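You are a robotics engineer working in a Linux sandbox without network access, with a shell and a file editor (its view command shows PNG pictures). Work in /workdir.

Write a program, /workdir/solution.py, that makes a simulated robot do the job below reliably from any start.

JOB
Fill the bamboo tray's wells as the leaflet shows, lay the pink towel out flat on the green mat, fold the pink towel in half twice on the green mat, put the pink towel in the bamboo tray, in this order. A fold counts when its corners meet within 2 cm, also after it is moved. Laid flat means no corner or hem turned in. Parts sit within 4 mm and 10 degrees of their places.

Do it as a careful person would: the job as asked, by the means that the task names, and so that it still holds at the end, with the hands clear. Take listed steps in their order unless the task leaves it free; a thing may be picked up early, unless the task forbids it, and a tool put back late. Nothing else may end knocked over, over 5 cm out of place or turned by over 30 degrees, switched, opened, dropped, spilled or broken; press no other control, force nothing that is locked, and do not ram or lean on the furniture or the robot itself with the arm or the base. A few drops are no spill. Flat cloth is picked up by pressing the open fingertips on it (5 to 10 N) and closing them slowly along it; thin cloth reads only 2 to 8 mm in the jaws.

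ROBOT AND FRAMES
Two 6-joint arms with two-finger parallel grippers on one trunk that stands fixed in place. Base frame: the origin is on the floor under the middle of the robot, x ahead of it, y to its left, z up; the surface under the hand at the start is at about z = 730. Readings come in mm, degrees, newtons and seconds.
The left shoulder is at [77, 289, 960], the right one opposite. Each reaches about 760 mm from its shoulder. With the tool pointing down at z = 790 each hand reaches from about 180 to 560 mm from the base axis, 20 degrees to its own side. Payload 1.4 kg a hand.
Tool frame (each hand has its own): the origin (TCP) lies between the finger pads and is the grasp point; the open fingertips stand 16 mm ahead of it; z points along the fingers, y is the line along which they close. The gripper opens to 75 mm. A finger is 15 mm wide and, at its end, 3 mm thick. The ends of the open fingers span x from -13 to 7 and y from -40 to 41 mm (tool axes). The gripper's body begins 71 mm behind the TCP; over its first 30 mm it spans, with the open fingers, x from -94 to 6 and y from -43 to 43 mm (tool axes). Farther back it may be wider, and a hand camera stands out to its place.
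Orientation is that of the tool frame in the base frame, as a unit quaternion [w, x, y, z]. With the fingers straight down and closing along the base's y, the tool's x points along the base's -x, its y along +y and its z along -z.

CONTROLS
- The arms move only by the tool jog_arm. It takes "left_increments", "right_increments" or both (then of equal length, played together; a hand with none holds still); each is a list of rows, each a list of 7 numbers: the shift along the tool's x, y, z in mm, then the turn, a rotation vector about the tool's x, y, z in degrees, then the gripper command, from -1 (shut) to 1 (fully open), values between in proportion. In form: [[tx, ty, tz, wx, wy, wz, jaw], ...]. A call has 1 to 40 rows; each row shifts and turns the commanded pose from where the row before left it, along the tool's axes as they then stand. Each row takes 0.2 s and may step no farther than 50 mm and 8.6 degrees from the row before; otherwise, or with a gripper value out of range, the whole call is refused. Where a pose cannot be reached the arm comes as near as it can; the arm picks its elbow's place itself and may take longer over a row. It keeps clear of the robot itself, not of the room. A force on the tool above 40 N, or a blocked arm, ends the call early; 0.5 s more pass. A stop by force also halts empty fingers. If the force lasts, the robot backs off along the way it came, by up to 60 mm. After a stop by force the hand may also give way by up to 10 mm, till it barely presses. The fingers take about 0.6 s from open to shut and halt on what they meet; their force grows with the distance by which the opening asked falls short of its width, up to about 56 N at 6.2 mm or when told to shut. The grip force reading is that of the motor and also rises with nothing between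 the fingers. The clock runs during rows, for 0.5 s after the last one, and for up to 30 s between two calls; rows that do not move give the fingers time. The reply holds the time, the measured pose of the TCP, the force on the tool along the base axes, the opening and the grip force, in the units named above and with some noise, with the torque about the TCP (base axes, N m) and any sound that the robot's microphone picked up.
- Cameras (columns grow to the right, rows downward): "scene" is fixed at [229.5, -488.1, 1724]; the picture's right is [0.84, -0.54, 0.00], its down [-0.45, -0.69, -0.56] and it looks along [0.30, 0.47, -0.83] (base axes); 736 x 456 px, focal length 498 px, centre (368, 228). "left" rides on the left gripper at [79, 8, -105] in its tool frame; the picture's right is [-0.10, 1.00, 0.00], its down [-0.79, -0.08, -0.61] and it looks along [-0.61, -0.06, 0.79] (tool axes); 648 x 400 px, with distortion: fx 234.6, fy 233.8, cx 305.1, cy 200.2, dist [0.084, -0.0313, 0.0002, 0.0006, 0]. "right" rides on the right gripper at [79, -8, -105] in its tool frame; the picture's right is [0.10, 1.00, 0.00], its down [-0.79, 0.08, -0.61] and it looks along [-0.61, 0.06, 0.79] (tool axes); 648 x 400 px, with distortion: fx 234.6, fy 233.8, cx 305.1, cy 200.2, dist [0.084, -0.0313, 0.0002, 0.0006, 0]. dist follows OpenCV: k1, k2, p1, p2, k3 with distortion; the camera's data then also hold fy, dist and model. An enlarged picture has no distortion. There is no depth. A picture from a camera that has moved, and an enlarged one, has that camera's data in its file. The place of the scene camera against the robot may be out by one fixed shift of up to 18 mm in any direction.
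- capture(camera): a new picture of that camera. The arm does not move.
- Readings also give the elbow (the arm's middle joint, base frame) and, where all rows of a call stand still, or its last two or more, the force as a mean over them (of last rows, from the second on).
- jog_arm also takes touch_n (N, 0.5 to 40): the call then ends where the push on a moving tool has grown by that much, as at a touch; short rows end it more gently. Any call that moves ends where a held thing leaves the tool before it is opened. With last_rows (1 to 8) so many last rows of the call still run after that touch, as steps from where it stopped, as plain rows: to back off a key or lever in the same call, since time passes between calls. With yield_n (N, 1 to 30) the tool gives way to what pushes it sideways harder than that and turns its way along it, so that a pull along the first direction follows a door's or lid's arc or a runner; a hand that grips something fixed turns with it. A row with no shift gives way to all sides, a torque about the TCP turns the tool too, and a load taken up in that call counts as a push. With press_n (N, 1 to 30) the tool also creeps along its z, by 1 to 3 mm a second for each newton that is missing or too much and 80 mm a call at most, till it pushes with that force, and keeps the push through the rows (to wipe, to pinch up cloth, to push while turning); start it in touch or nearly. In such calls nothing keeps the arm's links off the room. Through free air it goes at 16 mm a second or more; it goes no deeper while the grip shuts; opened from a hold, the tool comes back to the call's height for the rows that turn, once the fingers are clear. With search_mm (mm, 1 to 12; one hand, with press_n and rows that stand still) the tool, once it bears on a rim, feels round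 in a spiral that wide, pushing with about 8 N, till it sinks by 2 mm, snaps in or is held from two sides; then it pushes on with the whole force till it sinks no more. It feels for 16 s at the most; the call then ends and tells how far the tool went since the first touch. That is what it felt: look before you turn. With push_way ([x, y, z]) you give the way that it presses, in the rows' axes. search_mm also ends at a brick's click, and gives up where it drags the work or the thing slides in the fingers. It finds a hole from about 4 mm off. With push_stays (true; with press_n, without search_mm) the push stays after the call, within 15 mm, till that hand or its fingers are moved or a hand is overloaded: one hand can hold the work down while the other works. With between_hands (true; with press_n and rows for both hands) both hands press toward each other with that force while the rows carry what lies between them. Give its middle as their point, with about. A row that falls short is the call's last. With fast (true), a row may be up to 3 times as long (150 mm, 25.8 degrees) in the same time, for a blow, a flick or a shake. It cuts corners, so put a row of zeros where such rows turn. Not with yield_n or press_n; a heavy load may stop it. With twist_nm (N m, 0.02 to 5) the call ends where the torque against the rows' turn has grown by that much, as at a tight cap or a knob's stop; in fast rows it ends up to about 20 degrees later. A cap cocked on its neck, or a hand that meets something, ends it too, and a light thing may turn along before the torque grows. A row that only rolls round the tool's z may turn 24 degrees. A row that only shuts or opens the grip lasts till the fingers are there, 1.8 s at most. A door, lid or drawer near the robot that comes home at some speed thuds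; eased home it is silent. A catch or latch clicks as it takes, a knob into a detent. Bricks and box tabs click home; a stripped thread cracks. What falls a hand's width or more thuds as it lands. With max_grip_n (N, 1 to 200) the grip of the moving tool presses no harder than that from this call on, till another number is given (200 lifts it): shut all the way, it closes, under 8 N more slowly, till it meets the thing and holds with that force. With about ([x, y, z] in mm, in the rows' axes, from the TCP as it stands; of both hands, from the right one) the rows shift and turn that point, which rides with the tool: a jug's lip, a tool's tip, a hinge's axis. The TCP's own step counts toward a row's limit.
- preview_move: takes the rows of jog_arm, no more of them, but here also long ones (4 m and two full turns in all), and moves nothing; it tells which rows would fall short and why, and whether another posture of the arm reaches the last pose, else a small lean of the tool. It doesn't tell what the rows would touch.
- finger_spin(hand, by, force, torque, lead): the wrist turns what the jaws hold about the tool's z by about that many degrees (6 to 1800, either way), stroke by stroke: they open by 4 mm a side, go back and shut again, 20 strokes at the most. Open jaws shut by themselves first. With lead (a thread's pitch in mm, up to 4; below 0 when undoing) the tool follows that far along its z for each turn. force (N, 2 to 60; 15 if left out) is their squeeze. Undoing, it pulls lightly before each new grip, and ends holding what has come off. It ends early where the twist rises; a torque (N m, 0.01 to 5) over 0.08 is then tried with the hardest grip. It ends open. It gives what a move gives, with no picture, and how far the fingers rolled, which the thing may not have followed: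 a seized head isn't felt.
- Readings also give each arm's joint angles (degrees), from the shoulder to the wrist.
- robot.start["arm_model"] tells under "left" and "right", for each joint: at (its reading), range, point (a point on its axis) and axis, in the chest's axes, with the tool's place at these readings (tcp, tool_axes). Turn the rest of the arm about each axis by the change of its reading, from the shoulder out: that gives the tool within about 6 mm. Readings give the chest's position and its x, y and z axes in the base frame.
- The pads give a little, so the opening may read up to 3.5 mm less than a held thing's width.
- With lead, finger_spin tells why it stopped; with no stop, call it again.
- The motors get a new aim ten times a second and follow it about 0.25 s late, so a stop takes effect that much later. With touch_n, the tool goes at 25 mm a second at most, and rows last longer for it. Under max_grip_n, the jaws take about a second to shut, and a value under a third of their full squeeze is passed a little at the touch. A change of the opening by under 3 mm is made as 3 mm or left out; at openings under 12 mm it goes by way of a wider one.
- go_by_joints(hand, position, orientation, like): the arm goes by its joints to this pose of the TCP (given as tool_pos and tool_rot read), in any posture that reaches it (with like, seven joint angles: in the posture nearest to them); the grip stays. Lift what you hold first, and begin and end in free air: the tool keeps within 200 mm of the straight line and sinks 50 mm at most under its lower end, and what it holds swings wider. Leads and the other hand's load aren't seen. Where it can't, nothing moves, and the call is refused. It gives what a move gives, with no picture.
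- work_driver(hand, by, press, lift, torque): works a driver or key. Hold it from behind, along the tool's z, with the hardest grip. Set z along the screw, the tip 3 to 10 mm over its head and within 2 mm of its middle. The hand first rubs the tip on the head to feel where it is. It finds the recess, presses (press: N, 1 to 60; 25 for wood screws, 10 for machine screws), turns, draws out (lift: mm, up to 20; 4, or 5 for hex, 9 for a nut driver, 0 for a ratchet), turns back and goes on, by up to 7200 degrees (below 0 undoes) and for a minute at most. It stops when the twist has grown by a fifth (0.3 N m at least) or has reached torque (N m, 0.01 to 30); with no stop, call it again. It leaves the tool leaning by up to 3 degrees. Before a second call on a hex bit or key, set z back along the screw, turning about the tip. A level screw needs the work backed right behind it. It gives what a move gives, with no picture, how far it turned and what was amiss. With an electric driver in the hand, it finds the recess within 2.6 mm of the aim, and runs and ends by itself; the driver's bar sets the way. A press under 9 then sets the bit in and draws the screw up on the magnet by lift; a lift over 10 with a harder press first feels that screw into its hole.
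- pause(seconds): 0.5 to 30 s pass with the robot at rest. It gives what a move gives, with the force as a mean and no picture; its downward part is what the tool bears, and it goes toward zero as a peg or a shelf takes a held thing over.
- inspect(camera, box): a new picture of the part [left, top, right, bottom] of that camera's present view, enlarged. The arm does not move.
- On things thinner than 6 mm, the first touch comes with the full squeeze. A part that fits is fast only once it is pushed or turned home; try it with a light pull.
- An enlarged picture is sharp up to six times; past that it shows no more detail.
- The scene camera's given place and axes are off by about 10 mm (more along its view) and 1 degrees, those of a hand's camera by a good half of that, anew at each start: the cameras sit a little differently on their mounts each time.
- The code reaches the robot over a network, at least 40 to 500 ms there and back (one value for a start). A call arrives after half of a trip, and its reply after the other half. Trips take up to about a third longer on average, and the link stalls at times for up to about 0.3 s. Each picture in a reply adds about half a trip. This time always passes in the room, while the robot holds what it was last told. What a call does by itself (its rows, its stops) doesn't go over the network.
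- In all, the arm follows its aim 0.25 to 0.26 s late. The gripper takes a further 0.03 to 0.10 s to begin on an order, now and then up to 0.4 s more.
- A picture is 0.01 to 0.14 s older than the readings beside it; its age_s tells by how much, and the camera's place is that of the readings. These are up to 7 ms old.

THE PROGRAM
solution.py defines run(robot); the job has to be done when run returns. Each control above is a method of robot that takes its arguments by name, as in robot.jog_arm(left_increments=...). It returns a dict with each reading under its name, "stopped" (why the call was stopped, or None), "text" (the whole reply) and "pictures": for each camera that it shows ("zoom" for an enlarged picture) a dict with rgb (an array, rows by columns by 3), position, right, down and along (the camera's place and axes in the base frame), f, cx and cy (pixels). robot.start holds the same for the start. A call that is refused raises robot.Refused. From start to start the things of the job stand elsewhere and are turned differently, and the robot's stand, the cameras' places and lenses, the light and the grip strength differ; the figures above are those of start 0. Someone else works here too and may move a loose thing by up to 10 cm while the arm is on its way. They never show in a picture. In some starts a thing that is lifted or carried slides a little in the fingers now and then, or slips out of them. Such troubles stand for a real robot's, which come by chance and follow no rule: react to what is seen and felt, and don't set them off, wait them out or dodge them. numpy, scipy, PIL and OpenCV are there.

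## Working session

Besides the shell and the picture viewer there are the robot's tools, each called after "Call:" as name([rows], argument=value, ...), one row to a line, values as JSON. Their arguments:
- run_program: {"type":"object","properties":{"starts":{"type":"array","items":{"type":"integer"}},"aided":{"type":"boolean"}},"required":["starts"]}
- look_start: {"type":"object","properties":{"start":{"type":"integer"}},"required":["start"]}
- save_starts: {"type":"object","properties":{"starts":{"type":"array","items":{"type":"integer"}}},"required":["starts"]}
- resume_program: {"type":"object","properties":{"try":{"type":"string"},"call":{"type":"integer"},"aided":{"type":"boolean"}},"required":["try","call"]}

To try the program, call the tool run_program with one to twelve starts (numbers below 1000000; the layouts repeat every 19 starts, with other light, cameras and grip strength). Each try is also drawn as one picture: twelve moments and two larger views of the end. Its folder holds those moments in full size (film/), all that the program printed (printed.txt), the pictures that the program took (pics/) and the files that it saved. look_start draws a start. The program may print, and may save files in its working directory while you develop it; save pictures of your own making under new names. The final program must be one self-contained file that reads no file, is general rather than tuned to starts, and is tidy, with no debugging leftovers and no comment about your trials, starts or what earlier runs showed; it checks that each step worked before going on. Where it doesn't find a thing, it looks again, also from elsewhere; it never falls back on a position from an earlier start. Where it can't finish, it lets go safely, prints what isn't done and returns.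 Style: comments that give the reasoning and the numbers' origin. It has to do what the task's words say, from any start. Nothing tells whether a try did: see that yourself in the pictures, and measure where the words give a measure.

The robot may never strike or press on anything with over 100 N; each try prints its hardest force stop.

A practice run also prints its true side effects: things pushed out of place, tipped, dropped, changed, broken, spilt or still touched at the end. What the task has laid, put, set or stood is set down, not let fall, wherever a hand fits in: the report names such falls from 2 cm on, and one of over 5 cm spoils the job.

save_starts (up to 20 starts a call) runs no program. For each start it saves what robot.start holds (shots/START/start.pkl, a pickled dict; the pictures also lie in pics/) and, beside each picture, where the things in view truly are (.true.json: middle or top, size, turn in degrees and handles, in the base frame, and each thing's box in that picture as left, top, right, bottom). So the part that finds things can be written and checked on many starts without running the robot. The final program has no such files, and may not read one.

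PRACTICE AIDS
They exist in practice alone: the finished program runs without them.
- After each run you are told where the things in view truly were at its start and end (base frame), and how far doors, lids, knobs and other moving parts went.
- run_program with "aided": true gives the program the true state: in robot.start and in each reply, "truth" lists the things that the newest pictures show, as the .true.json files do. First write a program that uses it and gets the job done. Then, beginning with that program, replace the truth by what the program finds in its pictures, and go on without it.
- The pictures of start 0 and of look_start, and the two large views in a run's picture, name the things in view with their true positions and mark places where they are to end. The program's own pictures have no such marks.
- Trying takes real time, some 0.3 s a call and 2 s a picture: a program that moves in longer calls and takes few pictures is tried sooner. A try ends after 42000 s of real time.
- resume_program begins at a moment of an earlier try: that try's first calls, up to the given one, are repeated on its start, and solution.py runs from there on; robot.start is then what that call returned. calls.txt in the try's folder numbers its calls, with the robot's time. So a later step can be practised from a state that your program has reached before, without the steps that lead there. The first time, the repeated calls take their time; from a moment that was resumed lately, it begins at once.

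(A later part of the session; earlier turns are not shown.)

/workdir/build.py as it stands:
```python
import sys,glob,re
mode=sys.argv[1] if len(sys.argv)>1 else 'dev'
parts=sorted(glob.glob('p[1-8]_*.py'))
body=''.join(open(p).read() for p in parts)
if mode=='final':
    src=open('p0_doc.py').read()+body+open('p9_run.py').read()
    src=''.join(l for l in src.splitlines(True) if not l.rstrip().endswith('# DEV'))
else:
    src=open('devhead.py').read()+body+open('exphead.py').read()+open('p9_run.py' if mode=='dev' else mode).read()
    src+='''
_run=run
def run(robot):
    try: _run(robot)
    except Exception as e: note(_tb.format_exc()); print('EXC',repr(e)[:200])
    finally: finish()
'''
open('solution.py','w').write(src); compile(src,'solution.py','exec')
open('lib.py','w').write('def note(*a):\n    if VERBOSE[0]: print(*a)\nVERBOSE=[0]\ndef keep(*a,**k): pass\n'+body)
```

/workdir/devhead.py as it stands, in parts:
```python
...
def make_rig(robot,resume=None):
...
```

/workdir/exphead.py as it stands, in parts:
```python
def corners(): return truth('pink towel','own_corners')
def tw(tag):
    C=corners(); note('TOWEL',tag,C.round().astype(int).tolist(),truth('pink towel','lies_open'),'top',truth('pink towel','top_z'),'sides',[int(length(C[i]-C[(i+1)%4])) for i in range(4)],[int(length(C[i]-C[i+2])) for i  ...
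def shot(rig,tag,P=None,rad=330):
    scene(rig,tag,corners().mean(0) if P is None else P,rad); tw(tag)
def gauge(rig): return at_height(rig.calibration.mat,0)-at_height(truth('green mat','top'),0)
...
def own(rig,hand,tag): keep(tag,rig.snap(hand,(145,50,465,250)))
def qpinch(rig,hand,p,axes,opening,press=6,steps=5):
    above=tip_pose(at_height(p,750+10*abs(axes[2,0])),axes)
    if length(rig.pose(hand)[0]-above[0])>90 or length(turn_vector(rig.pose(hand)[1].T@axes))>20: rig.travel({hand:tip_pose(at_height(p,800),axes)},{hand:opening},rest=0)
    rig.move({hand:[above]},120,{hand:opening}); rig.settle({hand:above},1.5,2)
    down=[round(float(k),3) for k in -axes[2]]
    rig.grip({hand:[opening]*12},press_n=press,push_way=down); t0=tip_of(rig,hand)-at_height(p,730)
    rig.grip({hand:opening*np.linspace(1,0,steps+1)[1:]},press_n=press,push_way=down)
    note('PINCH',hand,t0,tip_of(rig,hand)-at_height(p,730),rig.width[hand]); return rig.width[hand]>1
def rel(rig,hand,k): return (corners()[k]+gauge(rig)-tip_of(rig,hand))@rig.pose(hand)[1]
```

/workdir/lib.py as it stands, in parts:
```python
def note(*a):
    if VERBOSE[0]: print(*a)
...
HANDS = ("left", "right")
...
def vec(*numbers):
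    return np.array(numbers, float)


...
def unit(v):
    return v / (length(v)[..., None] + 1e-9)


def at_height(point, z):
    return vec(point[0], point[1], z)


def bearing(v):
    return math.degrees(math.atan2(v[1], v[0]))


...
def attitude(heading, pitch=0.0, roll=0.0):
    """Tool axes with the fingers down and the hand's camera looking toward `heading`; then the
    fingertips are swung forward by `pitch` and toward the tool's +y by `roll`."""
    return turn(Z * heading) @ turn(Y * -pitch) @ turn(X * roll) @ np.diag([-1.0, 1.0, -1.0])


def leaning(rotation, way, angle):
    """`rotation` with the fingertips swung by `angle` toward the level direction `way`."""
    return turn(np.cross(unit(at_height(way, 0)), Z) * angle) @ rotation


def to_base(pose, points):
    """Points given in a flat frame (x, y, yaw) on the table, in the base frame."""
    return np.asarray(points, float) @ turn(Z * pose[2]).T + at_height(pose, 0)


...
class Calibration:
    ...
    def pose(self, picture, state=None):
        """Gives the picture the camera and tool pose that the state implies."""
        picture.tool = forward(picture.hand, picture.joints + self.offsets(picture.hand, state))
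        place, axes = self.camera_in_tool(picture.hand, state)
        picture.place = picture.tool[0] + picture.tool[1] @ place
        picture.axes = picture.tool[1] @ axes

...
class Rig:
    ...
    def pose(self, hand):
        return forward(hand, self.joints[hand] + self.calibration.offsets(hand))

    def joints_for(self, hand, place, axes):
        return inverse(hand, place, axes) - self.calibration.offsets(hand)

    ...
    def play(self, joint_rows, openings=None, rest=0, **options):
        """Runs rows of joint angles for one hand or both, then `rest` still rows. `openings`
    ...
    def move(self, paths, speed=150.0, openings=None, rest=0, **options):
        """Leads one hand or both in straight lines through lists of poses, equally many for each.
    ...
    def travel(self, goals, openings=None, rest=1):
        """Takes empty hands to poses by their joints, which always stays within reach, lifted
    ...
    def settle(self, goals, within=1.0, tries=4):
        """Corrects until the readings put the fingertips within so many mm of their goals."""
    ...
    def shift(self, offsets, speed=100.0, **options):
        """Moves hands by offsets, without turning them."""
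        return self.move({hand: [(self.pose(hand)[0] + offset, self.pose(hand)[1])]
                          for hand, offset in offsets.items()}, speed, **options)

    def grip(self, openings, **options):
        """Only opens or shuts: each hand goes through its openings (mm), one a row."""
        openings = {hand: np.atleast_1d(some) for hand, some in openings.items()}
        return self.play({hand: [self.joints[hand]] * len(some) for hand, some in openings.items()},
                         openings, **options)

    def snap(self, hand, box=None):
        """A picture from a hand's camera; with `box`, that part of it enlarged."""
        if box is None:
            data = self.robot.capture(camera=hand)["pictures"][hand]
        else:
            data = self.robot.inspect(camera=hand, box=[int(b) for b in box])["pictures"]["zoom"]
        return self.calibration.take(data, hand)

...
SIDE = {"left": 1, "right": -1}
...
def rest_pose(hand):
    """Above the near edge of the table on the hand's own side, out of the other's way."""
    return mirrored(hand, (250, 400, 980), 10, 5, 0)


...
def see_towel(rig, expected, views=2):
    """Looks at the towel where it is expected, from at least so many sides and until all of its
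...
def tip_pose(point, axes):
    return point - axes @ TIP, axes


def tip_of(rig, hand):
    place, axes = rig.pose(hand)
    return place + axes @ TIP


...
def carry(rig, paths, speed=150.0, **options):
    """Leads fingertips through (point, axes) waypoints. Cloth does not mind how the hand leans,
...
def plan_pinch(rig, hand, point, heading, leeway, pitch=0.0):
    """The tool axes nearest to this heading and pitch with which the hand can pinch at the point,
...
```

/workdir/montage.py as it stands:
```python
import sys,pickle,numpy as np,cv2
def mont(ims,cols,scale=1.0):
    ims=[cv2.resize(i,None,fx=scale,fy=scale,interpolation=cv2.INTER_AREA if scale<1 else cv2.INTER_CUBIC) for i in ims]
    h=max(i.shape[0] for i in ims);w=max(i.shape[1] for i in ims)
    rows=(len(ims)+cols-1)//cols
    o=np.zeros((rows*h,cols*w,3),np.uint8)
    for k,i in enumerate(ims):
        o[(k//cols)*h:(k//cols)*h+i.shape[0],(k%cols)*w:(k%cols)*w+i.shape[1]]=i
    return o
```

```bash
cd /workdir; ./lg 018_start15 'TOWEL|PINCH|rel|Trace|Error|Trouble|stopped|cost|span' 200 ; python kv.py 018_start15 hang,half,back,own,down,up,cloth,end 5 360
```

```text
#106 0s TOWEL start [[209, 225, 734], [229, -188, 735], [502, -178, 733], [485, 240, 733]] 1.0 top 738.0 sides [413, 273, 418, 276] [498, 498]
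#107 164s cost 25.0
#112 174s PINCH left [-4.9  3.8  6.5] [-6.7  6.5  6.8] 4.3
#112 174s cost 6.0
#117 190s PINCH right [1.9 1.4 5.9] [1.2 2.3 2.6] 2.3
#117 190s TOWEL pinched [[203, 226, 745], [235, -176, 731], [498, -172, 733], [468, 246, 733]] 0.94 top 746.0 sides [403, 263, 419, 266] [495, 482]
#117 190s span 396.9
#119 194s TOWEL hang [[221, 232, 1018], [236, -169, 1012], [267, -167, 790], [264, 248, 807]] 0.17 top 1047.0 sides [401, 224, 415, 215] [461, 465]
#121 198s TOWEL half [[419, 231, 859], [429, -168, 845], [321, -168, 733], [348, 250, 733]] 0.54 top 878.0 sides [399, 155, 418, 145] [429, 440]
#125 200s TOWEL back [[327, 232, 812], [338, -168, 795], [320, -168, 733], [348, 250, 733]] 0.43 top 831.0 sides [400, 64, 418, 83] [407, 422]
#127 200s rel [16.9 -4.  -2.6] [ 0.5  1.7 15.1]
#130 204s TOWEL down [[351, 246, 742], [328, -150, 736], [320, -167, 733], [348, 250, 733]] 0.43 top 762.0 sides [396, 19, 417, 10] [414, 400]
#132 204s rel [16.  -3.6 -2.8] [-0.1  8.   4.5]
#133 205s TOWEL open [[355, 251, 738], [313, -139, 738], [307, -155, 733], [357, 261, 733]] 0.43 top 758.0 sides [392, 17, 418, 11] [408, 402]
#136 208s TOWEL free [[360, 254, 747], [313, -139, 739], [308, -155, 733], [359, 260, 733]] 0.43 top 759.0 sides [395, 17, 418, 15] [412, 401]
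#141 215s TOWEL end [[360, 254, 747], [313, -139, 739], [308, -155, 733], [359, 260, 733]] 0.43 top 759.0 sides [395, 17, 418, 15] [412, 401]
```

View /workdir/v/a.png

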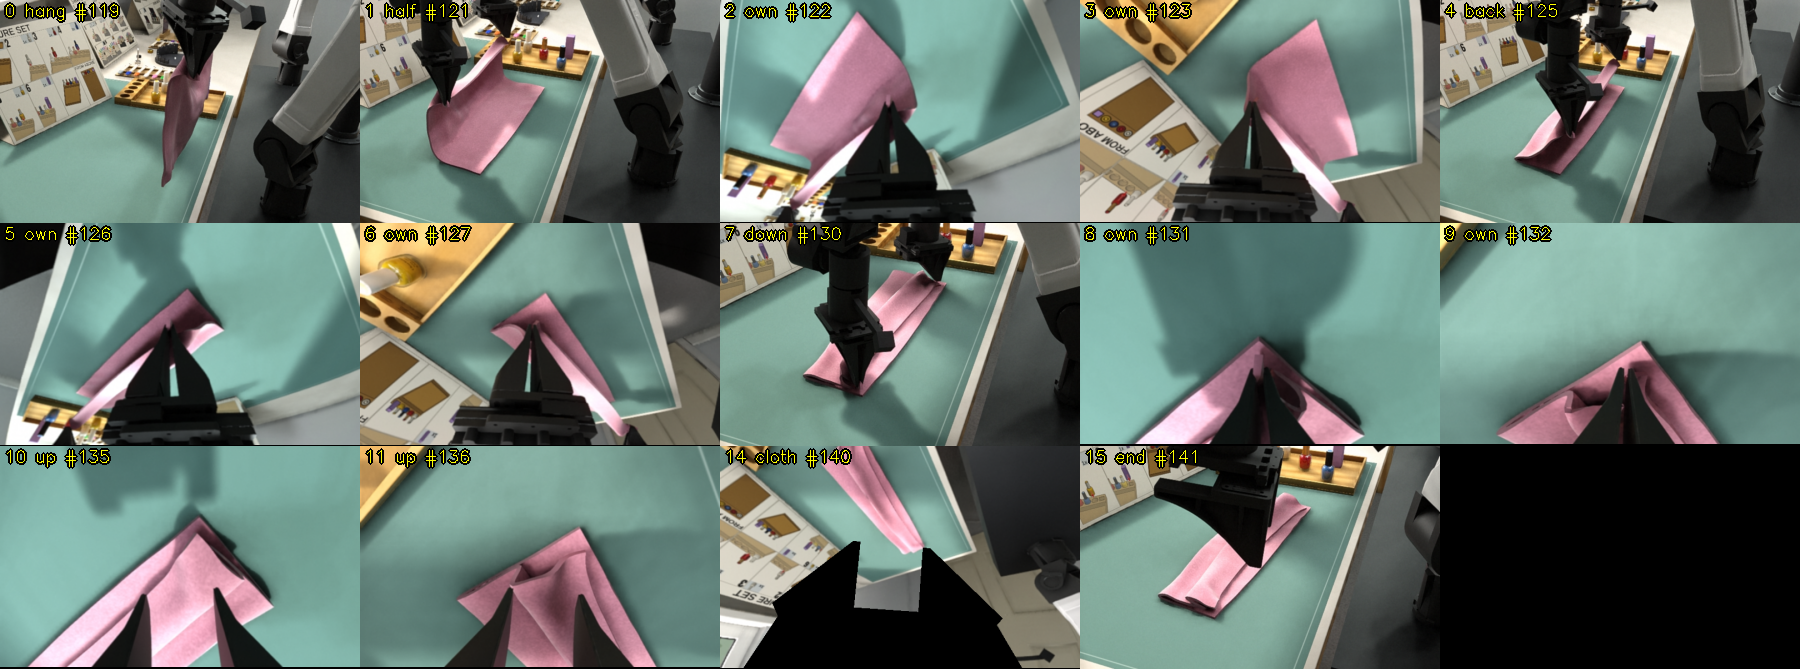

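```bash
cd /workdir && cat > exp.py <<'E'
def run(robot):
    rig=make_rig(robot,('013_start15',105)); rig.snap('left')
    C=corners()+gauge(rig); tw('start')
    K={'left':0,'right':1}; F={'left':3,'right':2}
    u=unit(at_height(C[3]+C[2]-C[0]-C[1],0)); v=np.cross(Z,u); yaw=bearing(u)
    rig.travel({h:rest_pose(h) for h in HANDS})
    ax={}; 
    for h in HANDS:
        p=C[K[h]]+11.5*u-SIDE[h]*v*11.5
        ax[h],cost=plan_pinch(rig,h,p,yaw-45*SIDE[h],20); note('cost',cost); qpinch(rig,h,p,ax[h],44)
    tw('pinched')
    d=398
    W=vec(270,20,0); A={h:attitude(-45*SIDE[h],0) for h in HANDS}
    def go(ks,speed,**k): return carry(rig,{h:[(to_base(W,(a,SIDE[h]*d/2,730+z)),A[h]) for a,z in ks] for h in HANDS},speed,**k)
    go(((-25,50),(30,200),(-35,280)),150,rest=3); tw('hang')
    go(((-25,250),(10,215),(150,125)),130,rest=1); tw('half')
    C=corners()+gauge(rig)
    T={h:at_height(C[F[h]],730)+X*11-SIDE[h]*Y*10 for h in HANDS}
    def go2(ks,speed,**k): return carry(rig,{h:[(T[h]+vec(a,0,z),A[h]) for a,z in ks] for h in HANDS},speed,**k)
    go2(((190,90),),100);  shot(rig,'far',to_base(W,(0,0,780)),420); 
    go2(((140,95),(50,60)),100,rest=2); shot(rig,'back',to_base(W,(0,0,780)),420); note('rel',rel(rig,'left',0),rel(rig,'right',1))
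    C=corners()+gauge(rig)
    T={h:at_height(C[F[h]],730)+X*11-SIDE[h]*Y*10 for h in HANDS}
    go2(((10,30),(0,16)),80,rest=1); rig.settle({h:tip_pose(T[h]+Z*16,rig.pose(h)[1]) for h in HANDS},1.5,1)
    shot(rig,'down'); [own(rig,h,'own') for h in HANDS]; note(rig.width); note('rel',rel(rig,'left',0),rel(rig,'right',1))
    rig.grip({h:30 for h in HANDS}); tw('open')
    rig.shift({h:60*Z for h in HANDS},rest=2); [own(rig,h,'up') for h in HANDS]; tw('free')
    rig.travel({h:rest_pose(h) for h in HANDS}); shot(rig,'end')
E
python build.py exp.py
```

```text
(no output)
```

Call:
resume_program(try="013_start15", call=105, aided=true)

```text
start 15: the program ran to its end; ended at 214 s after 30 calls; force stops 0; side effects: none; picture: runs/019_start15/film.png
truly, at the start (base frame, mm): base coat bottle middle [435.0, -405.0, 772.0], turned -90.0 degrees; colour coat bottle middle [370.0, -355.0, 772.0], turned -90.0 degrees; gloss coat bottle middle [305.0, -305.0, 772.0], turned -90.0 degrees; nail oil bottle middle [440.0, -305.0, 772.0], turned -90.0 degrees; sanding block middle [300.0, -403.0, 772.0], turned -90.0 degrees; pink towel middle [484.0, 207.0, 755.0], its own corners [[554.0, 289.0, 733.0], [438.0, 221.0, 733.0], [368.0, 155.0, 733.0], [628.0, 228.0, 733.0]], 26% lying open; green mat top [510.0, -35.0, 730.0], turned 90.0 degrees; bamboo tray top [373.0, -355.0, 735.0], turned -90.0 degrees; bamboo tray middle [400.0, -355.0, 743.0], turned -90.0 degrees; swatch stick middle [474.0, -568.0, 748.0], turned 89.0 degrees; swatch stick middle [508.0, -568.0, 748.0], turned 90.0 degrees
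truly, at the end (base frame, mm): base coat bottle middle [435.0, -405.0, 772.0], turned -90.0 degrees; colour coat bottle middle [370.0, -355.0, 772.0], turned -90.0 degrees; gloss coat bottle middle [305.0, -305.0, 772.0], turned -90.0 degrees; nail oil bottle middle [440.0, -305.0, 772.0], turned -90.0 degrees; sanding block middle [300.0, -403.0, 772.0], turned -90.0 degrees; pink towel middle [386.0, 41.0, 737.0], its own corners [[326.0, 247.0, 747.0], [317.0, -154.0, 739.0], [313.0, -167.0, 733.0], [329.0, 250.0, 733.0]], 50% lying open; green mat top [510.0, -35.0, 730.0], turned 90.0 degrees; bamboo tray top [373.0, -355.0, 735.0], turned -90.0 degrees; bamboo tray middle [400.0, -355.0, 743.0], turned -90.0 degrees; swatch stick middle [474.0, -568.0, 748.0], turned 89.0 degrees; swatch stick middle [508.0, -568.0, 748.0], turned 90.0 degrees; swatch stick middle [541.0, -568.0, 748.0], turned 91.0 degrees; stick rest middle [560.0, -570.0, 737.0], turned -90.0 degrees; swatch stick middle [579.0, -568.0, 748.0], turned 89.0 degrees
```

```bash
cd /workdir; ./lg 019_start15 'TOWEL|PINCH|rel|Trace|Error|Trouble|stopped|cost|span' 200 ; python kv.py 019_start15 0:20 5 360
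```

```text
#106 0s TOWEL start [[209, 225, 734], [229, -188, 735], [502, -178, 733], [485, 240, 733]] 1.0 top 738.0 sides [413, 273, 418, 276] [498, 498]
#107 164s cost 25.0
#113 176s PINCH left [-5.6  4.   6.6] [-7.9  5.7  6.6] 4.3
#113 176s cost 6.0
#118 191s PINCH right [ 1.1 -0.1  4.9] [-0.2  1.   2.7] 2.0
#118 191s TOWEL pinched [[202, 225, 744], [233, -176, 731], [496, -171, 733], [466, 247, 733]] 0.95 top 746.0 sides [402, 263, 419, 265] [493, 482]
#119 196s TOWEL hang [[218, 231, 996], [233, -169, 990], [262, -179, 768], [241, 237, 774]] 0.16 top 1015.0 sides [400, 224, 416, 223] [471, 459]
#120 199s TOWEL half [[416, 232, 859], [430, -166, 845], [283, -176, 733], [293, 243, 733]] 0.65 top 873.0 sides [398, 185, 419, 176] [447, 445]
#122 201s TOWEL far [[483, 240, 824], [485, -159, 810], [316, -168, 733], [329, 250, 733]] 0.73 top 838.0 sides [399, 185, 418, 179] [450, 444]
#124 204s TOWEL back [[345, 239, 790], [347, -159, 775], [315, -168, 733], [329, 250, 733]] 0.5 top 803.0 sides [398, 53, 418, 60] [412, 411]
#124 204s rel [16.7 -3.8 -0.2] [-0.9  3.7 15.1]
#127 207s TOWEL down [[327, 247, 746], [325, -152, 736], [313, -167, 733], [329, 250, 733]] 0.5 top 759.0 sides [399, 19, 417, 13] [414, 402]
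#129 207s rel [15.6 -3.6  0.5] [-1.3  6.6 10. ]
#130 208s TOWEL open [[326, 247, 747], [317, -154, 739], [313, -167, 733], [329, 250, 733]] 0.5 top 754.0 sides [401, 14, 417, 14] [414, 404]
#133 210s TOWEL free [[326, 247, 747], [317, -154, 739], [313, -167, 733], [329, 250, 733]] 0.5 top 754.0 sides [401, 14, 417, 14] [414, 404]
#135 214s TOWEL end [[326, 247, 747], [317, -154, 739], [313, -167, 733], [329, 250, 733]] 0.5 top 754.0 sides [401, 14, 417, 14] [414, 404]
```

View /workdir/v/a.png

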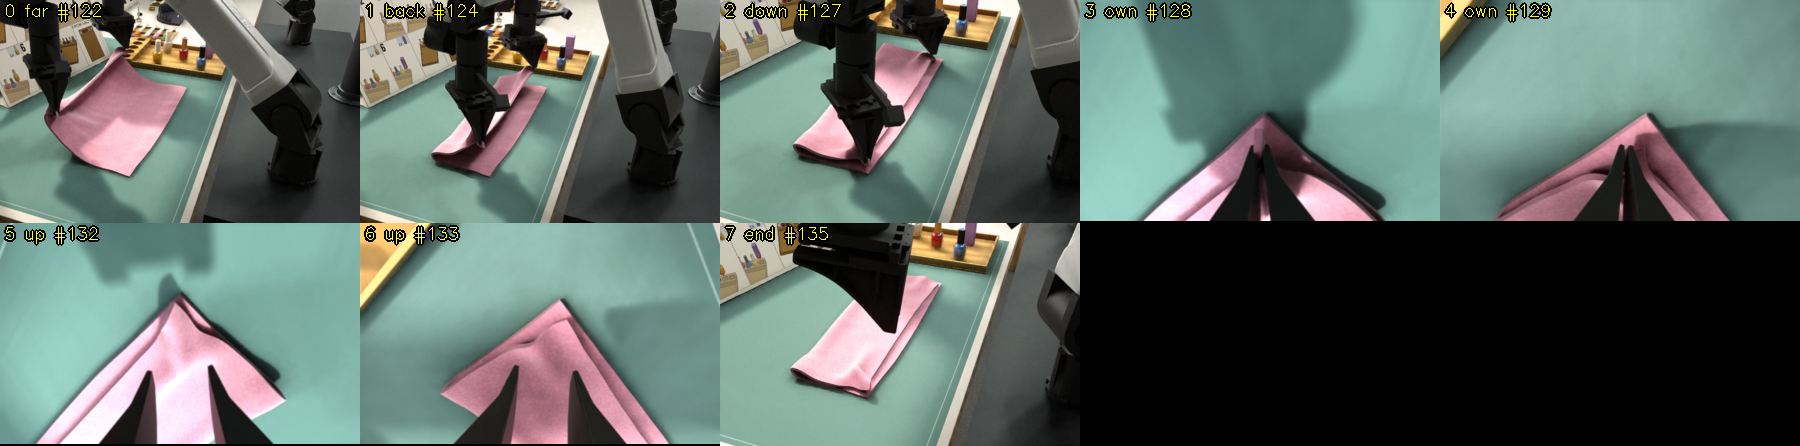

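```bash
cd /workdir
cat > exp.py <<'E'
def run(robot):
    rig=make_rig(robot,('019_start15',135)); rig.snap('left')
    C=corners()+gauge(rig); tw('start')
    a=at_height(C[3],730); b=at_height(C[2],730); v=unit(a-b); u=np.cross(v,Z); yaw=bearing(u); h='left'
    ax=attitude(yaw,0); p=a+u*60-v*4
    qpinch(rig,h,p,ax,44,steps=6); tw('pinched'); own(rig,h,'pinched')
    e=b+u*60+v*18
    def path(ks): return {h:[(p+(e-p)*k+Z*z,ax) for k,z in ks]}
    ok=carry(rig,path(((0.02,35),(0.1,90))),100,rest=1); shot(rig,'up'); own(rig,h,'own'); note('rel',rel(rig,h,3),rel(rig,h,0),rig.width)
    if not ok: return
    carry(rig,path(((0.25,140),(0.5,165))),120,rest=1); shot(rig,'top'); own(rig,h,'own')
    carry(rig,path(((0.75,130),(0.93,60),(1,26))),120,rest=1); shot(rig,'down'); own(rig,h,'own'); note('rel',rel(rig,h,3),rel(rig,h,0),rig.width)
    rig.grip({h:30}); tw('open')
    rig.shift({h:70*Z},rest=2); own(rig,h,'up'); tw('free')
    rig.travel({h:rest_pose(h) for h in HANDS}); shot(rig,'end',None,200)
E
python build.py exp.py
```

```text
(no output)
```

Call:
resume_program(try="019_start15", call=135, aided=true)

```text
start 15: the program ran to its end; ended at 233 s after 17 calls; force stops 0; side effects: mani towel is still touched; picture: runs/020_start15/film.png
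truly, at the start (base frame, mm): base coat bottle middle [435.0, -405.0, 772.0], turned -90.0 degrees; colour coat bottle middle [370.0, -355.0, 772.0], turned -90.0 degrees; gloss coat bottle middle [305.0, -305.0, 772.0], turned -90.0 degrees; nail oil bottle middle [440.0, -305.0, 772.0], turned -90.0 degrees; sanding block middle [300.0, -403.0, 772.0], turned -90.0 degrees; pink towel middle [484.0, 207.0, 755.0], its own corners [[554.0, 289.0, 733.0], [438.0, 221.0, 733.0], [368.0, 155.0, 733.0], [628.0, 228.0, 733.0]], 26% lying open; green mat top [510.0, -35.0, 730.0], turned 90.0 degrees; bamboo tray top [373.0, -355.0, 735.0], turned -90.0 degrees; bamboo tray middle [400.0, -355.0, 743.0], turned -90.0 degrees; swatch stick middle [474.0, -568.0, 748.0], turned 89.0 degrees; swatch stick middle [508.0, -568.0, 748.0], turned 90.0 degrees
truly, at the end (base frame, mm): base coat bottle middle [435.0, -405.0, 772.0], turned -90.0 degrees; colour coat bottle middle [370.0, -355.0, 772.0], turned -90.0 degrees; gloss coat bottle middle [305.0, -305.0, 772.0], turned -90.0 degrees; nail oil bottle middle [440.0, -305.0, 772.0], turned -90.0 degrees; sanding block middle [300.0, -403.0, 772.0], turned -90.0 degrees; pink towel middle [378.0, -48.0, 743.0], its own corners [[318.0, -173.0, 752.0], [318.0, -146.0, 739.0], [318.0, -159.0, 733.0], [416.0, 33.0, 765.0]], 27% lying open; green mat top [510.0, -35.0, 730.0], turned 90.0 degrees; bamboo tray top [373.0, -355.0, 735.0], turned -90.0 degrees; bamboo tray middle [400.0, -355.0, 743.0], turned -90.0 degrees; swatch stick middle [474.0, -568.0, 748.0], turned 89.0 degrees; leaflet middle [738.0, -121.0, 863.0], turned -105.0 degrees; swatch stick middle [508.0, -568.0, 748.0], turned 90.0 degrees; swatch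 stick middle [541.0, -568.0, 748.0], turned 91.0 degrees; stick rest middle [560.0, -570.0, 737.0], turned -90.0 degrees; swatch stick middle [579.0, -568.0, 748.0], turned 89.0 degrees
EXC Trouble("the way is out of the left arm's reach")
```

```bash
cd /workdir; ./lg 020_start15 'TOWEL|PINCH|rel|Trace|Error|Trouble|stopped|cost|span' 200 ; python kv.py 020_start15 0:20 5 360
```

```text
#136 0s TOWEL start [[326, 247, 747], [317, -154, 739], [313, -167, 733], [329, 250, 733]] 0.5 top 754.0 sides [401, 14, 417, 14] [414, 404]
#141 224s   jog 6 {'press_n': 6, 'push_way': [-0.0, -0.0, 1.0]} l [382.1, 235.2, 751.4] F[0.2, 0.6, 5.6] w12.5 g1.4 ['stopped in row 4 (left hand): the held thing left the tool; the commanded pose is 
#141 224s PINCH left [-1.9  0.2  4.6] [-2.2 -4.   5.7] 12.5
#141 224s TOWEL pinched [[332, 258, 744], [316, -145, 739], [313, -158, 733], [334, 257, 733]] 0.5 top 749.0 sides [403, 14, 415, 11] [416, 402]
#144 226s TOWEL up [[331, 218, 835], [316, -145, 739], [313, -158, 733], [330, 259, 733]] 0.48 top 835.0 sides [375, 14, 417, 109] [390, 404]
#145 226s rel [57.6 53.2 86.3] [ 55.6  12.7 -15.9] {'left': 6.2, 'right': 30.0}
#147 229s TOWEL top [[335, 69, 918], [316, -145, 739], [313, -158, 733], [442, 113, 734]] 0.35 top 918.0 sides [279, 14, 300, 217] [293, 287]
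#150 232s TOWEL down [[321, -132, 766], [315, -148, 739], [315, -160, 733], [416, 32, 764]] 0.28 top 771.0 sides [31, 13, 219, 189] [43, 207]
#151 232s rel [-39.2 179.8 -36.3] [ 50.1  13.2 -22.1] {'left': 6.2, 'right': 30.0}
#152 233s TOWEL open [[318, -173, 752], [318, -146, 739], [318, -159, 733], [416, 33, 765]] 0.27 top 769.0 sides [29, 14, 217, 228] [23, 205]
#152 233s Traceback (most recent call last):
    raise Trouble(f"the way is out of the {hand} arm's reach")
<run_path>.Trouble: the way is out of the left arm's reach
```

View /workdir/v/a.png

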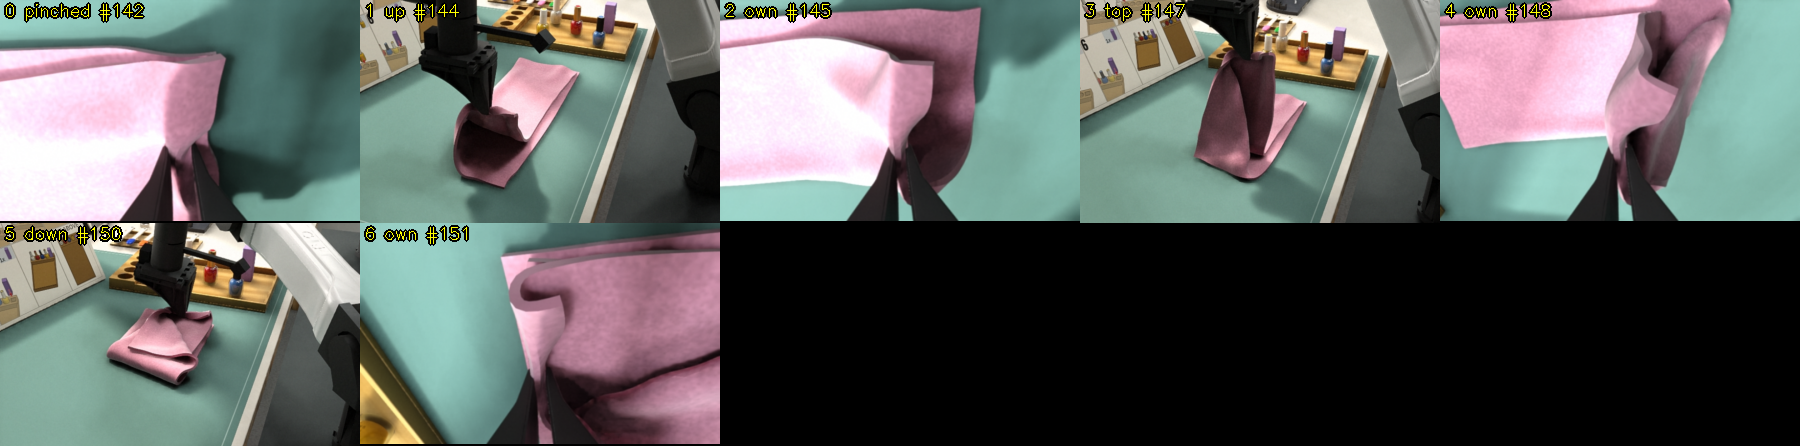

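```bash
cd /workdir && cat >> exphead.py <<'E'
def scoop(rig,hand,hem,inward,heading,roll,opening,gap,push,end=0,press=6,steps=6,shut=0):
    """outer fingertip lands `gap` outside the hem, slides `push` inward before closing and `end` more while closing"""
    ax=leaning(attitude(heading),inward,roll); s=-np.sign(ax[:,1]@inward)
    def pose(point,o): return point-ax@vec(-3,s*(o/2+3),16),ax
    p=at_height(hem,730)-inward*(gap+3)
    rig.travel({hand:pose(p+70*Z,opening)},{hand:opening},rest=0); rig.move({hand:[pose(p+18*Z,opening)]},120); rig.settle({hand:pose(p+18*Z,opening)},1.5,2)
    down=[round(float(k),3) for k in -ax[2]]
    def tip(): P,A=rig.pose(hand); return P+A@vec(-3,s*(rig.width[hand]/2+3),16)
    rig.grip({hand:[opening]*12},press_n=press,push_way=down); t0=tip()
    if push:
        P=rig.pose(hand)[0]; rig.play({hand:[rig.joints_for(hand,P+inward*push*k,ax) for k in np.linspace(0,1,9)[1:]]},press_n=press,push_way=down); own(rig,hand,'pushed'); tw('pushed')
    t1=tip(); os=np.linspace(opening,shut,steps+1)[1:]; done=0
    while done<steps:
        q=[rig.joints_for(hand,*pose(t1+inward*end*(k+1)/steps,max(o,8))) for k,o in enumerate(os)][done:]
        if rig.play({hand:q},{hand:os[done:]},press_n=press,push_way=down): break
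        done=max(done+1,int((os>rig.width[hand]-1).sum()))
    if shut: rig.grip({hand:[shut/2,0]})
    note('SCOOP',hand,t0-p,t1-p,tip()-p,rig.width[hand])
E
cat > exp.py <<'E'
def run(robot):
    rig=make_rig(robot,('019_start15',135)); rig.snap('left')
    C=corners()+gauge(rig); tw('start')
    v=unit(at_height(C[3]-C[2],0)); u=np.cross(v,Z); yaw=bearing(u)
    for h,k,j,par in (('left',3,0,dict(roll=12,opening=48,gap=8,push=0,end=20)),('right',2,1,dict(roll=30,opening=44,gap=5,push=8,end=14))):
        C=corners()+gauge(rig)
        scoop(rig,h,C[k]+u*60,-SIDE[h]*v,yaw,**par); tw('pinched'); own(rig,h,'pinched')
        p=tip_of(rig,h); ax=rig.pose(h)[1]
        ok=carry(rig,{h:[(p+Z*30,ax),(p+Z*80-SIDE[h]*v*35,attitude(yaw))]},100,rest=1); shot(rig,'up',p,200); own(rig,h,'own'); note('rel',rel(rig,h,k),rel(rig,h,j),rig.width)
E
python build.py exp.py
```

```text
(no output)
```

Call:
resume_program(try="019_start15", call=135, aided=true)

```text
start 15: the program ran to its end; ended at 241 s after 20 calls; force stops 0; side effects: mani towel is still touched; picture: runs/021_start15/film.png
truly, at the start (base frame, mm): base coat bottle middle [435.0, -405.0, 772.0], turned -90.0 degrees; colour coat bottle middle [370.0, -355.0, 772.0], turned -90.0 degrees; gloss coat bottle middle [305.0, -305.0, 772.0], turned -90.0 degrees; nail oil bottle middle [440.0, -305.0, 772.0], turned -90.0 degrees; sanding block middle [300.0, -403.0, 772.0], turned -90.0 degrees; pink towel middle [484.0, 207.0, 755.0], its own corners [[554.0, 289.0, 733.0], [438.0, 221.0, 733.0], [368.0, 155.0, 733.0], [628.0, 228.0, 733.0]], 26% lying open; green mat top [510.0, -35.0, 730.0], turned 90.0 degrees; bamboo tray top [373.0, -355.0, 735.0], turned -90.0 degrees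; bamboo tray middle [400.0, -355.0, 743.0], turned -90.0 degrees; swatch stick middle [474.0, -568.0, 748.0], turned 89.0 degrees; swatch stick middle [508.0, -568.0, 748.0], turned 90.0 degrees
truly, at the end (base frame, mm): base coat bottle middle [435.0, -405.0, 772.0], turned -90.0 degrees; colour coat bottle middle [370.0, -355.0, 772.0], turned -90.0 degrees; gloss coat bottle middle [305.0, -305.0, 772.0], turned -90.0 degrees; nail oil bottle middle [440.0, -305.0, 772.0], turned -90.0 degrees; sanding block middle [300.0, -403.0, 772.0], turned -90.0 degrees; pink towel middle [385.0, 44.0, 755.0], its own corners [[337.0, 212.0, 831.0], [324.0, -125.0, 801.0], [318.0, -162.0, 733.0], [356.0, 215.0, 804.0]], 42% lying open; green mat top [510.0, -35.0, 730.0], turned 90.0 degrees; bamboo tray top [373.0, -355.0, 735.0], turned -90.0 degrees; bamboo tray middle [400.0, -355.0, 743.0], turned -90.0 degrees; leaflet middle [738.0, -121.0, 863.0], turned -105.0 degrees
```

```bash
cd /workdir; ./lg 021_start15 'TOWEL|PINCH|SCOOP|rel|Trace|Error|Trouble|stopped|cost|span' 200 ; python kv.py 021_start15 0:20 4 400
```

```text
#136 0s TOWEL start [[326, 247, 747], [317, -154, 739], [313, -167, 733], [329, 250, 733]] 0.5 top 754.0 sides [401, 14, 417, 14] [414, 404]
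#141 224s SCOOP left [-3.2 -1.  -0.9] [-3.2 -1.  -0.9] [ -2.4 -26.    1.8] 5.9
#141 224s TOWEL pinched [[345, 253, 735], [317, -149, 739], [314, -162, 733], [339, 244, 733]] 0.49 top 757.0 sides [402, 14, 406, 11] [416, 393]
#144 226s TOWEL up [[337, 212, 830], [317, -149, 739], [314, -162, 733], [357, 215, 804]] 0.45 top 835.0 sides [372, 14, 386, 32] [387, 371]
#145 226s rel [31.9 26.1  8.6] [ 51.4  22.1 -18.5] {'left': 5.1, 'right': 30.0}
#150 235s TOWEL pushed [[337, 212, 831], [317, -149, 739], [314, -162, 733], [356, 215, 804]] 0.45 top 836.0 sides [373, 14, 385, 33] [387, 371]
#151 237s SCOOP right [ 0.3  2.2 -1.3] [ 0.5  3.  -1.4] [ 7.3 23.8 -0.5] 7.0
#151 237s TOWEL pinched [[337, 212, 831], [318, -148, 739], [319, -161, 733], [356, 215, 804]] 0.43 top 836.0 sides [372, 14, 384, 33] [386, 370]
#154 240s TOWEL up [[337, 212, 831], [324, -125, 801], [318, -162, 733], [356, 215, 804]] 0.42 top 836.0 sides [338, 77, 385, 33] [387, 341]
#155 240s rel [ 66.4 -60.9  75.6] [ 60.4 -22.6   8.3] {'left': 5.1, 'right': 2.3}
```

View /workdir/v/a.png

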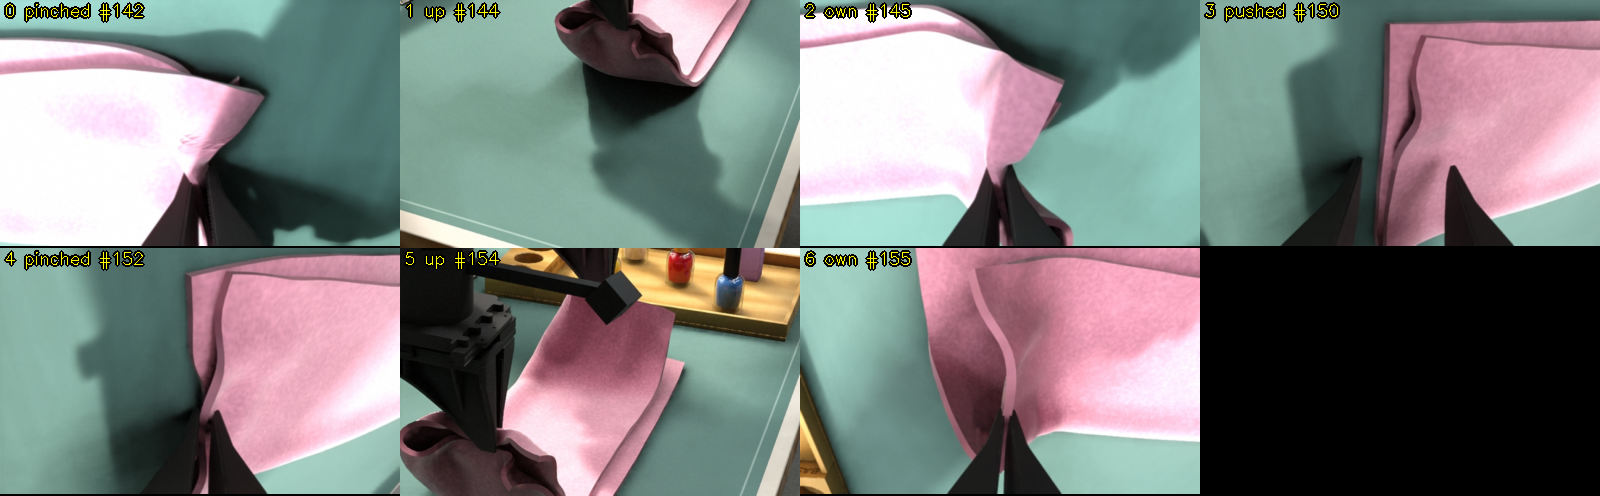

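```bash
cd /workdir
python - <<'E'
s=open('/workdir/exphead.py').read()
s=s.replace("""    rig.grip({hand:opening*np.linspace(1,0,steps+1)[1:]},press_n=press,push_way=down)
""","""    os=opening*np.linspace(1,0,steps+1)[1:]
    while len(os) and not rig.grip({hand:os},press_n=press,push_way=down): os=os[1:][os[1:]<rig.width[hand]-2]
""")
open('/workdir/exphead.py','w').write(s)
E
cat > exp.py <<'E'
def run(robot):
    rig=make_rig(robot,('019_start15',135)); rig.snap('left')
    C=corners()+gauge(rig); tw('start')
    v=unit(at_height(C[3]-C[2],0)); u=np.cross(v,Z); yaw=bearing(u)
    for h,k,j,iu,iv,hd,o,pr in (('left',3,0,58,13,-90,50,9),('right',2,1,20,22,45,66,6)):
        C=corners()+gauge(rig)
        qpinch(rig,h,C[k]+u*iu-SIDE[h]*v*iv,attitude(yaw+hd),o,pr,8); tw('pinched'); own(rig,h,'pinched')
        p=tip_of(rig,h); ax=rig.pose(h)[1]
        ok=carry(rig,{h:[(p+Z*30,ax),(p+Z*100-SIDE[h]*v*45,ax)]},100,rest=1); shot(rig,'up',tip_of(rig,h),200); own(rig,h,'own'); note('rel',rel(rig,h,k),rel(rig,h,j),rig.width)
        if h=='left':
            carry(rig,{h:[(p+Z*30,ax),(p+Z*8,ax)]},100); rig.grip({h:50}); rig.shift({h:80*Z}); rig.travel({h:rest_pose(h)}); tw('back')
    e=at_height(corners()[3]+gauge(rig),730)+u*20-v*60
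    def path(ks): return {h:[(p+(e-p)*k+Z*z,ax) for k,z in ks]}
    carry(rig,path(((0.25,140),(0.5,165))),120,rest=1); shot(rig,'top'); own(rig,h,'own')
    carry(rig,path(((0.75,130),(0.93,60),(1,30))),120,rest=1); shot(rig,'down'); own(rig,h,'own'); note('rel',rel(rig,h,k),rel(rig,h,j),rig.width)
    rig.grip({h:36}); tw('open')
    carry(rig,{h:[(tip_of(rig,h)+80*Z,ax)]})
    rig.travel({h:rest_pose(h) for h in HANDS}); shot(rig,'end',None,200)
E
python build.py exp.py
```

```text
(no output)
```

Call:
resume_program(try="019_start15", call=135, aided=true)

```text
start 15: the program ran to its end; ended at 280 s after 33 calls; force stops 0; side effects: none; picture: runs/022_start15/film.png
truly, at the start (base frame, mm): base coat bottle middle [435.0, -405.0, 772.0], turned -90.0 degrees; colour coat bottle middle [370.0, -355.0, 772.0], turned -90.0 degrees; gloss coat bottle middle [305.0, -305.0, 772.0], turned -90.0 degrees; nail oil bottle middle [440.0, -305.0, 772.0], turned -90.0 degrees; sanding block middle [300.0, -403.0, 772.0], turned -90.0 degrees; pink towel middle [484.0, 207.0, 755.0], its own corners [[554.0, 289.0, 733.0], [438.0, 221.0, 733.0], [368.0, 155.0, 733.0], [628.0, 228.0, 733.0]], 26% lying open; green mat top [510.0, -35.0, 730.0], turned 90.0 degrees; bamboo tray top [373.0, -355.0, 735.0], turned -90.0 degrees; bamboo tray middle [400.0, -355.0, 743.0], turned -90.0 degrees; swatch stick middle [474.0, -568.0, 748.0], turned 89.0 degrees; swatch stick middle [508.0, -568.0, 748.0], turned 90.0 degrees
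truly, at the end (base frame, mm): base coat bottle middle [435.0, -405.0, 772.0], turned -90.0 degrees; colour coat bottle middle [370.0, -355.0, 772.0], turned -90.0 degrees; gloss coat bottle middle [305.0, -305.0, 772.0], turned -90.0 degrees; nail oil bottle middle [440.0, -305.0, 772.0], turned -90.0 degrees; sanding block middle [300.0, -403.0, 772.0], turned -90.0 degrees; pink towel middle [379.0, 134.0, 745.0], its own corners [[311.0, 236.0, 742.0], [340.0, 245.0, 760.0], [312.0, 210.0, 774.0], [316.0, 233.0, 733.0]], 25% lying open; green mat top [510.0, -35.0, 730.0], turned 90.0 degrees; bamboo tray top [373.0, -355.0, 735.0], turned -90.0 degrees; bamboo tray middle [400.0, -355.0, 743.0], turned -90.0 degrees; swatch stick middle [474.0, -568.0, 748.0], turned 89.0 degrees; swatch stick middle [508.0, -568.0, 748.0], turned 90.0 degrees; swatch stick middle [541.0, -568.0, 748.0], turned 91.0 degrees; stick rest middle [560.0, -570.0, 737.0], turned -90.0 degrees; swatch stick middle [579.0, -568.0, 748.0], turned 89.0 degrees
```

```bash
cd /workdir; ./lg 022_start15 'TOWEL|PINCH|SCOOP|rel|Trace|Error|Trouble|stopped|cost|span' 200 ; python kv.py 022_start15 0:20 4 400
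```

```text
#136 0s TOWEL start [[326, 247, 747], [317, -154, 739], [313, -167, 733], [329, 250, 733]] 0.5 top 754.0 sides [401, 14, 417, 14] [414, 404]
#142 231s PINCH left [-2.7  1.7  5.8] [-1.3  4.   5.5] 8.2
#142 231s TOWEL pinched [[353, 252, 745], [316, -148, 739], [312, -161, 733], [353, 252, 733]] 0.48 top 756.0 sides [401, 14, 415, 12] [415, 401]
#145 234s TOWEL up [[361, 208, 805], [316, -148, 739], [312, -161, 733], [377, 204, 791]] 0.41 top 848.0 sides [364, 14, 375, 21] [379, 361]
#146 234s rel [12.1 -8.  39.3] [ 15.6 -24.   25.2] {'left': 8.2, 'right': 30.0}
#150 243s TOWEL back [[336, 253, 742], [316, -148, 739], [312, -161, 733], [339, 250, 733]] 0.49 top 753.0 sides [401, 14, 411, 9] [414, 398]
#154 259s PINCH right [ 0.2 -0.5  3.2] [-0.4  0.8  3.3] 7.8
#154 259s TOWEL pinched [[311, 235, 742], [324, -149, 753], [320, -156, 757], [315, 232, 733]] 0.46 top 762.0 sides [384, 9, 388, 10] [391, 381]
#157 262s TOWEL up [[311, 235, 742], [325, -105, 846], [321, -112, 850], [315, 232, 733]] 0.41 top 855.0 sides [355, 9, 363, 10] [363, 355]
#158 262s rel [ 23.1  -3.7 -22.6] [ 15.4  -1.2 -18.5] {'left': 49.5, 'right': 7.4}
#160 264s TOWEL top [[311, 235, 742], [321, 5, 914], [317, -2, 918], [315, 232, 733]] 0.3 top 923.0 sides [287, 9, 298, 10] [295, 290]
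#163 267s TOWEL down [[312, 240, 742], [323, 155, 774], [318, 148, 776], [316, 238, 733]] 0.25 top 786.0 sides [91, 8, 99, 10] [98, 92]
#164 267s rel [ 25.1  -4.8 -22.3] [ 17.3  -3.2 -18.5] {'left': 49.5, 'right': 7.4}
#165 273s TOWEL open [[311, 235, 742], [316, 166, 774], [320, 151, 775], [316, 233, 733]] 0.25 top 783.0 sides [76, 15, 92, 10] [90, 78]
#168 280s TOWEL end [[311, 236, 742], [340, 245, 760], [312, 210, 774], [316, 233, 733]] 0.25 top 775.0 sides [35, 46, 47, 10] [41, 38]
```

View /workdir/v/a.png

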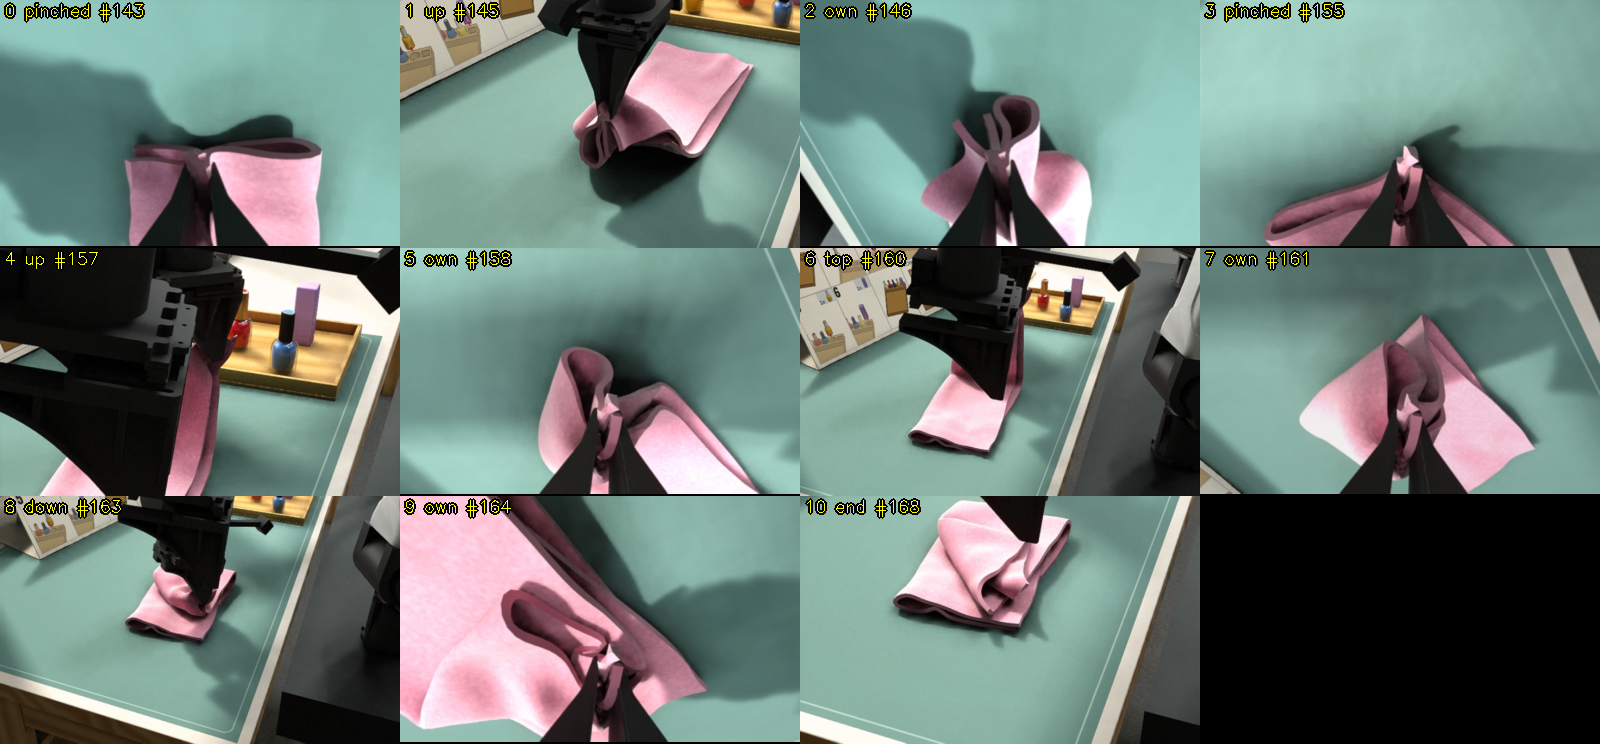

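```bash
cd /workdir
cat > exp.py <<'E'
def run(robot):
    rig=make_rig(robot,('019_start15',135)); rig.snap('left')
    C=corners()+gauge(rig); tw('start')
    v=unit(at_height(C[3]-C[2],0)); u=np.cross(v,Z); yaw=bearing(u); h='right'
    p=at_height((C[2]+C[3])/2,730)+u*66; ax=attitude(yaw)
    qpinch(rig,h,p,ax,60,9,10); shot(rig,'pinched',p,260); own(rig,h,'pinched')
    def go(ks,sp,**k): return carry(rig,{h:[(p+v*a+Z*z,leaning(ax,v,l)) for a,z,l in ks]},sp,**k)
    go(((0,110,0),),80,rest=1); shot(rig,'up',p+60*Z,260); note(rig.width)
    go(((0,245,0),),80,rest=3); shot(rig,'hang',p+120*Z,260)
    go(((-20,215,0),(-70,170,5),(-130,110,10)),110,rest=1); shot(rig,'half',p+60*Z,260)
    go(((-190,50,20),(-230,16,30)),100,rest=1); shot(rig,'down',p-100*v,260); own(rig,h,'own')
    rig.grip({h:40}); tw('open'); rig.shift({h:-50*rig.pose(h)[1][:,2]+30*Z})
    rig.travel({h:rest_pose(h)}); shot(rig,'end',None,200); see_towel(rig,corners(),1)
E
python build.py exp.py
```

```text
(no output)
```

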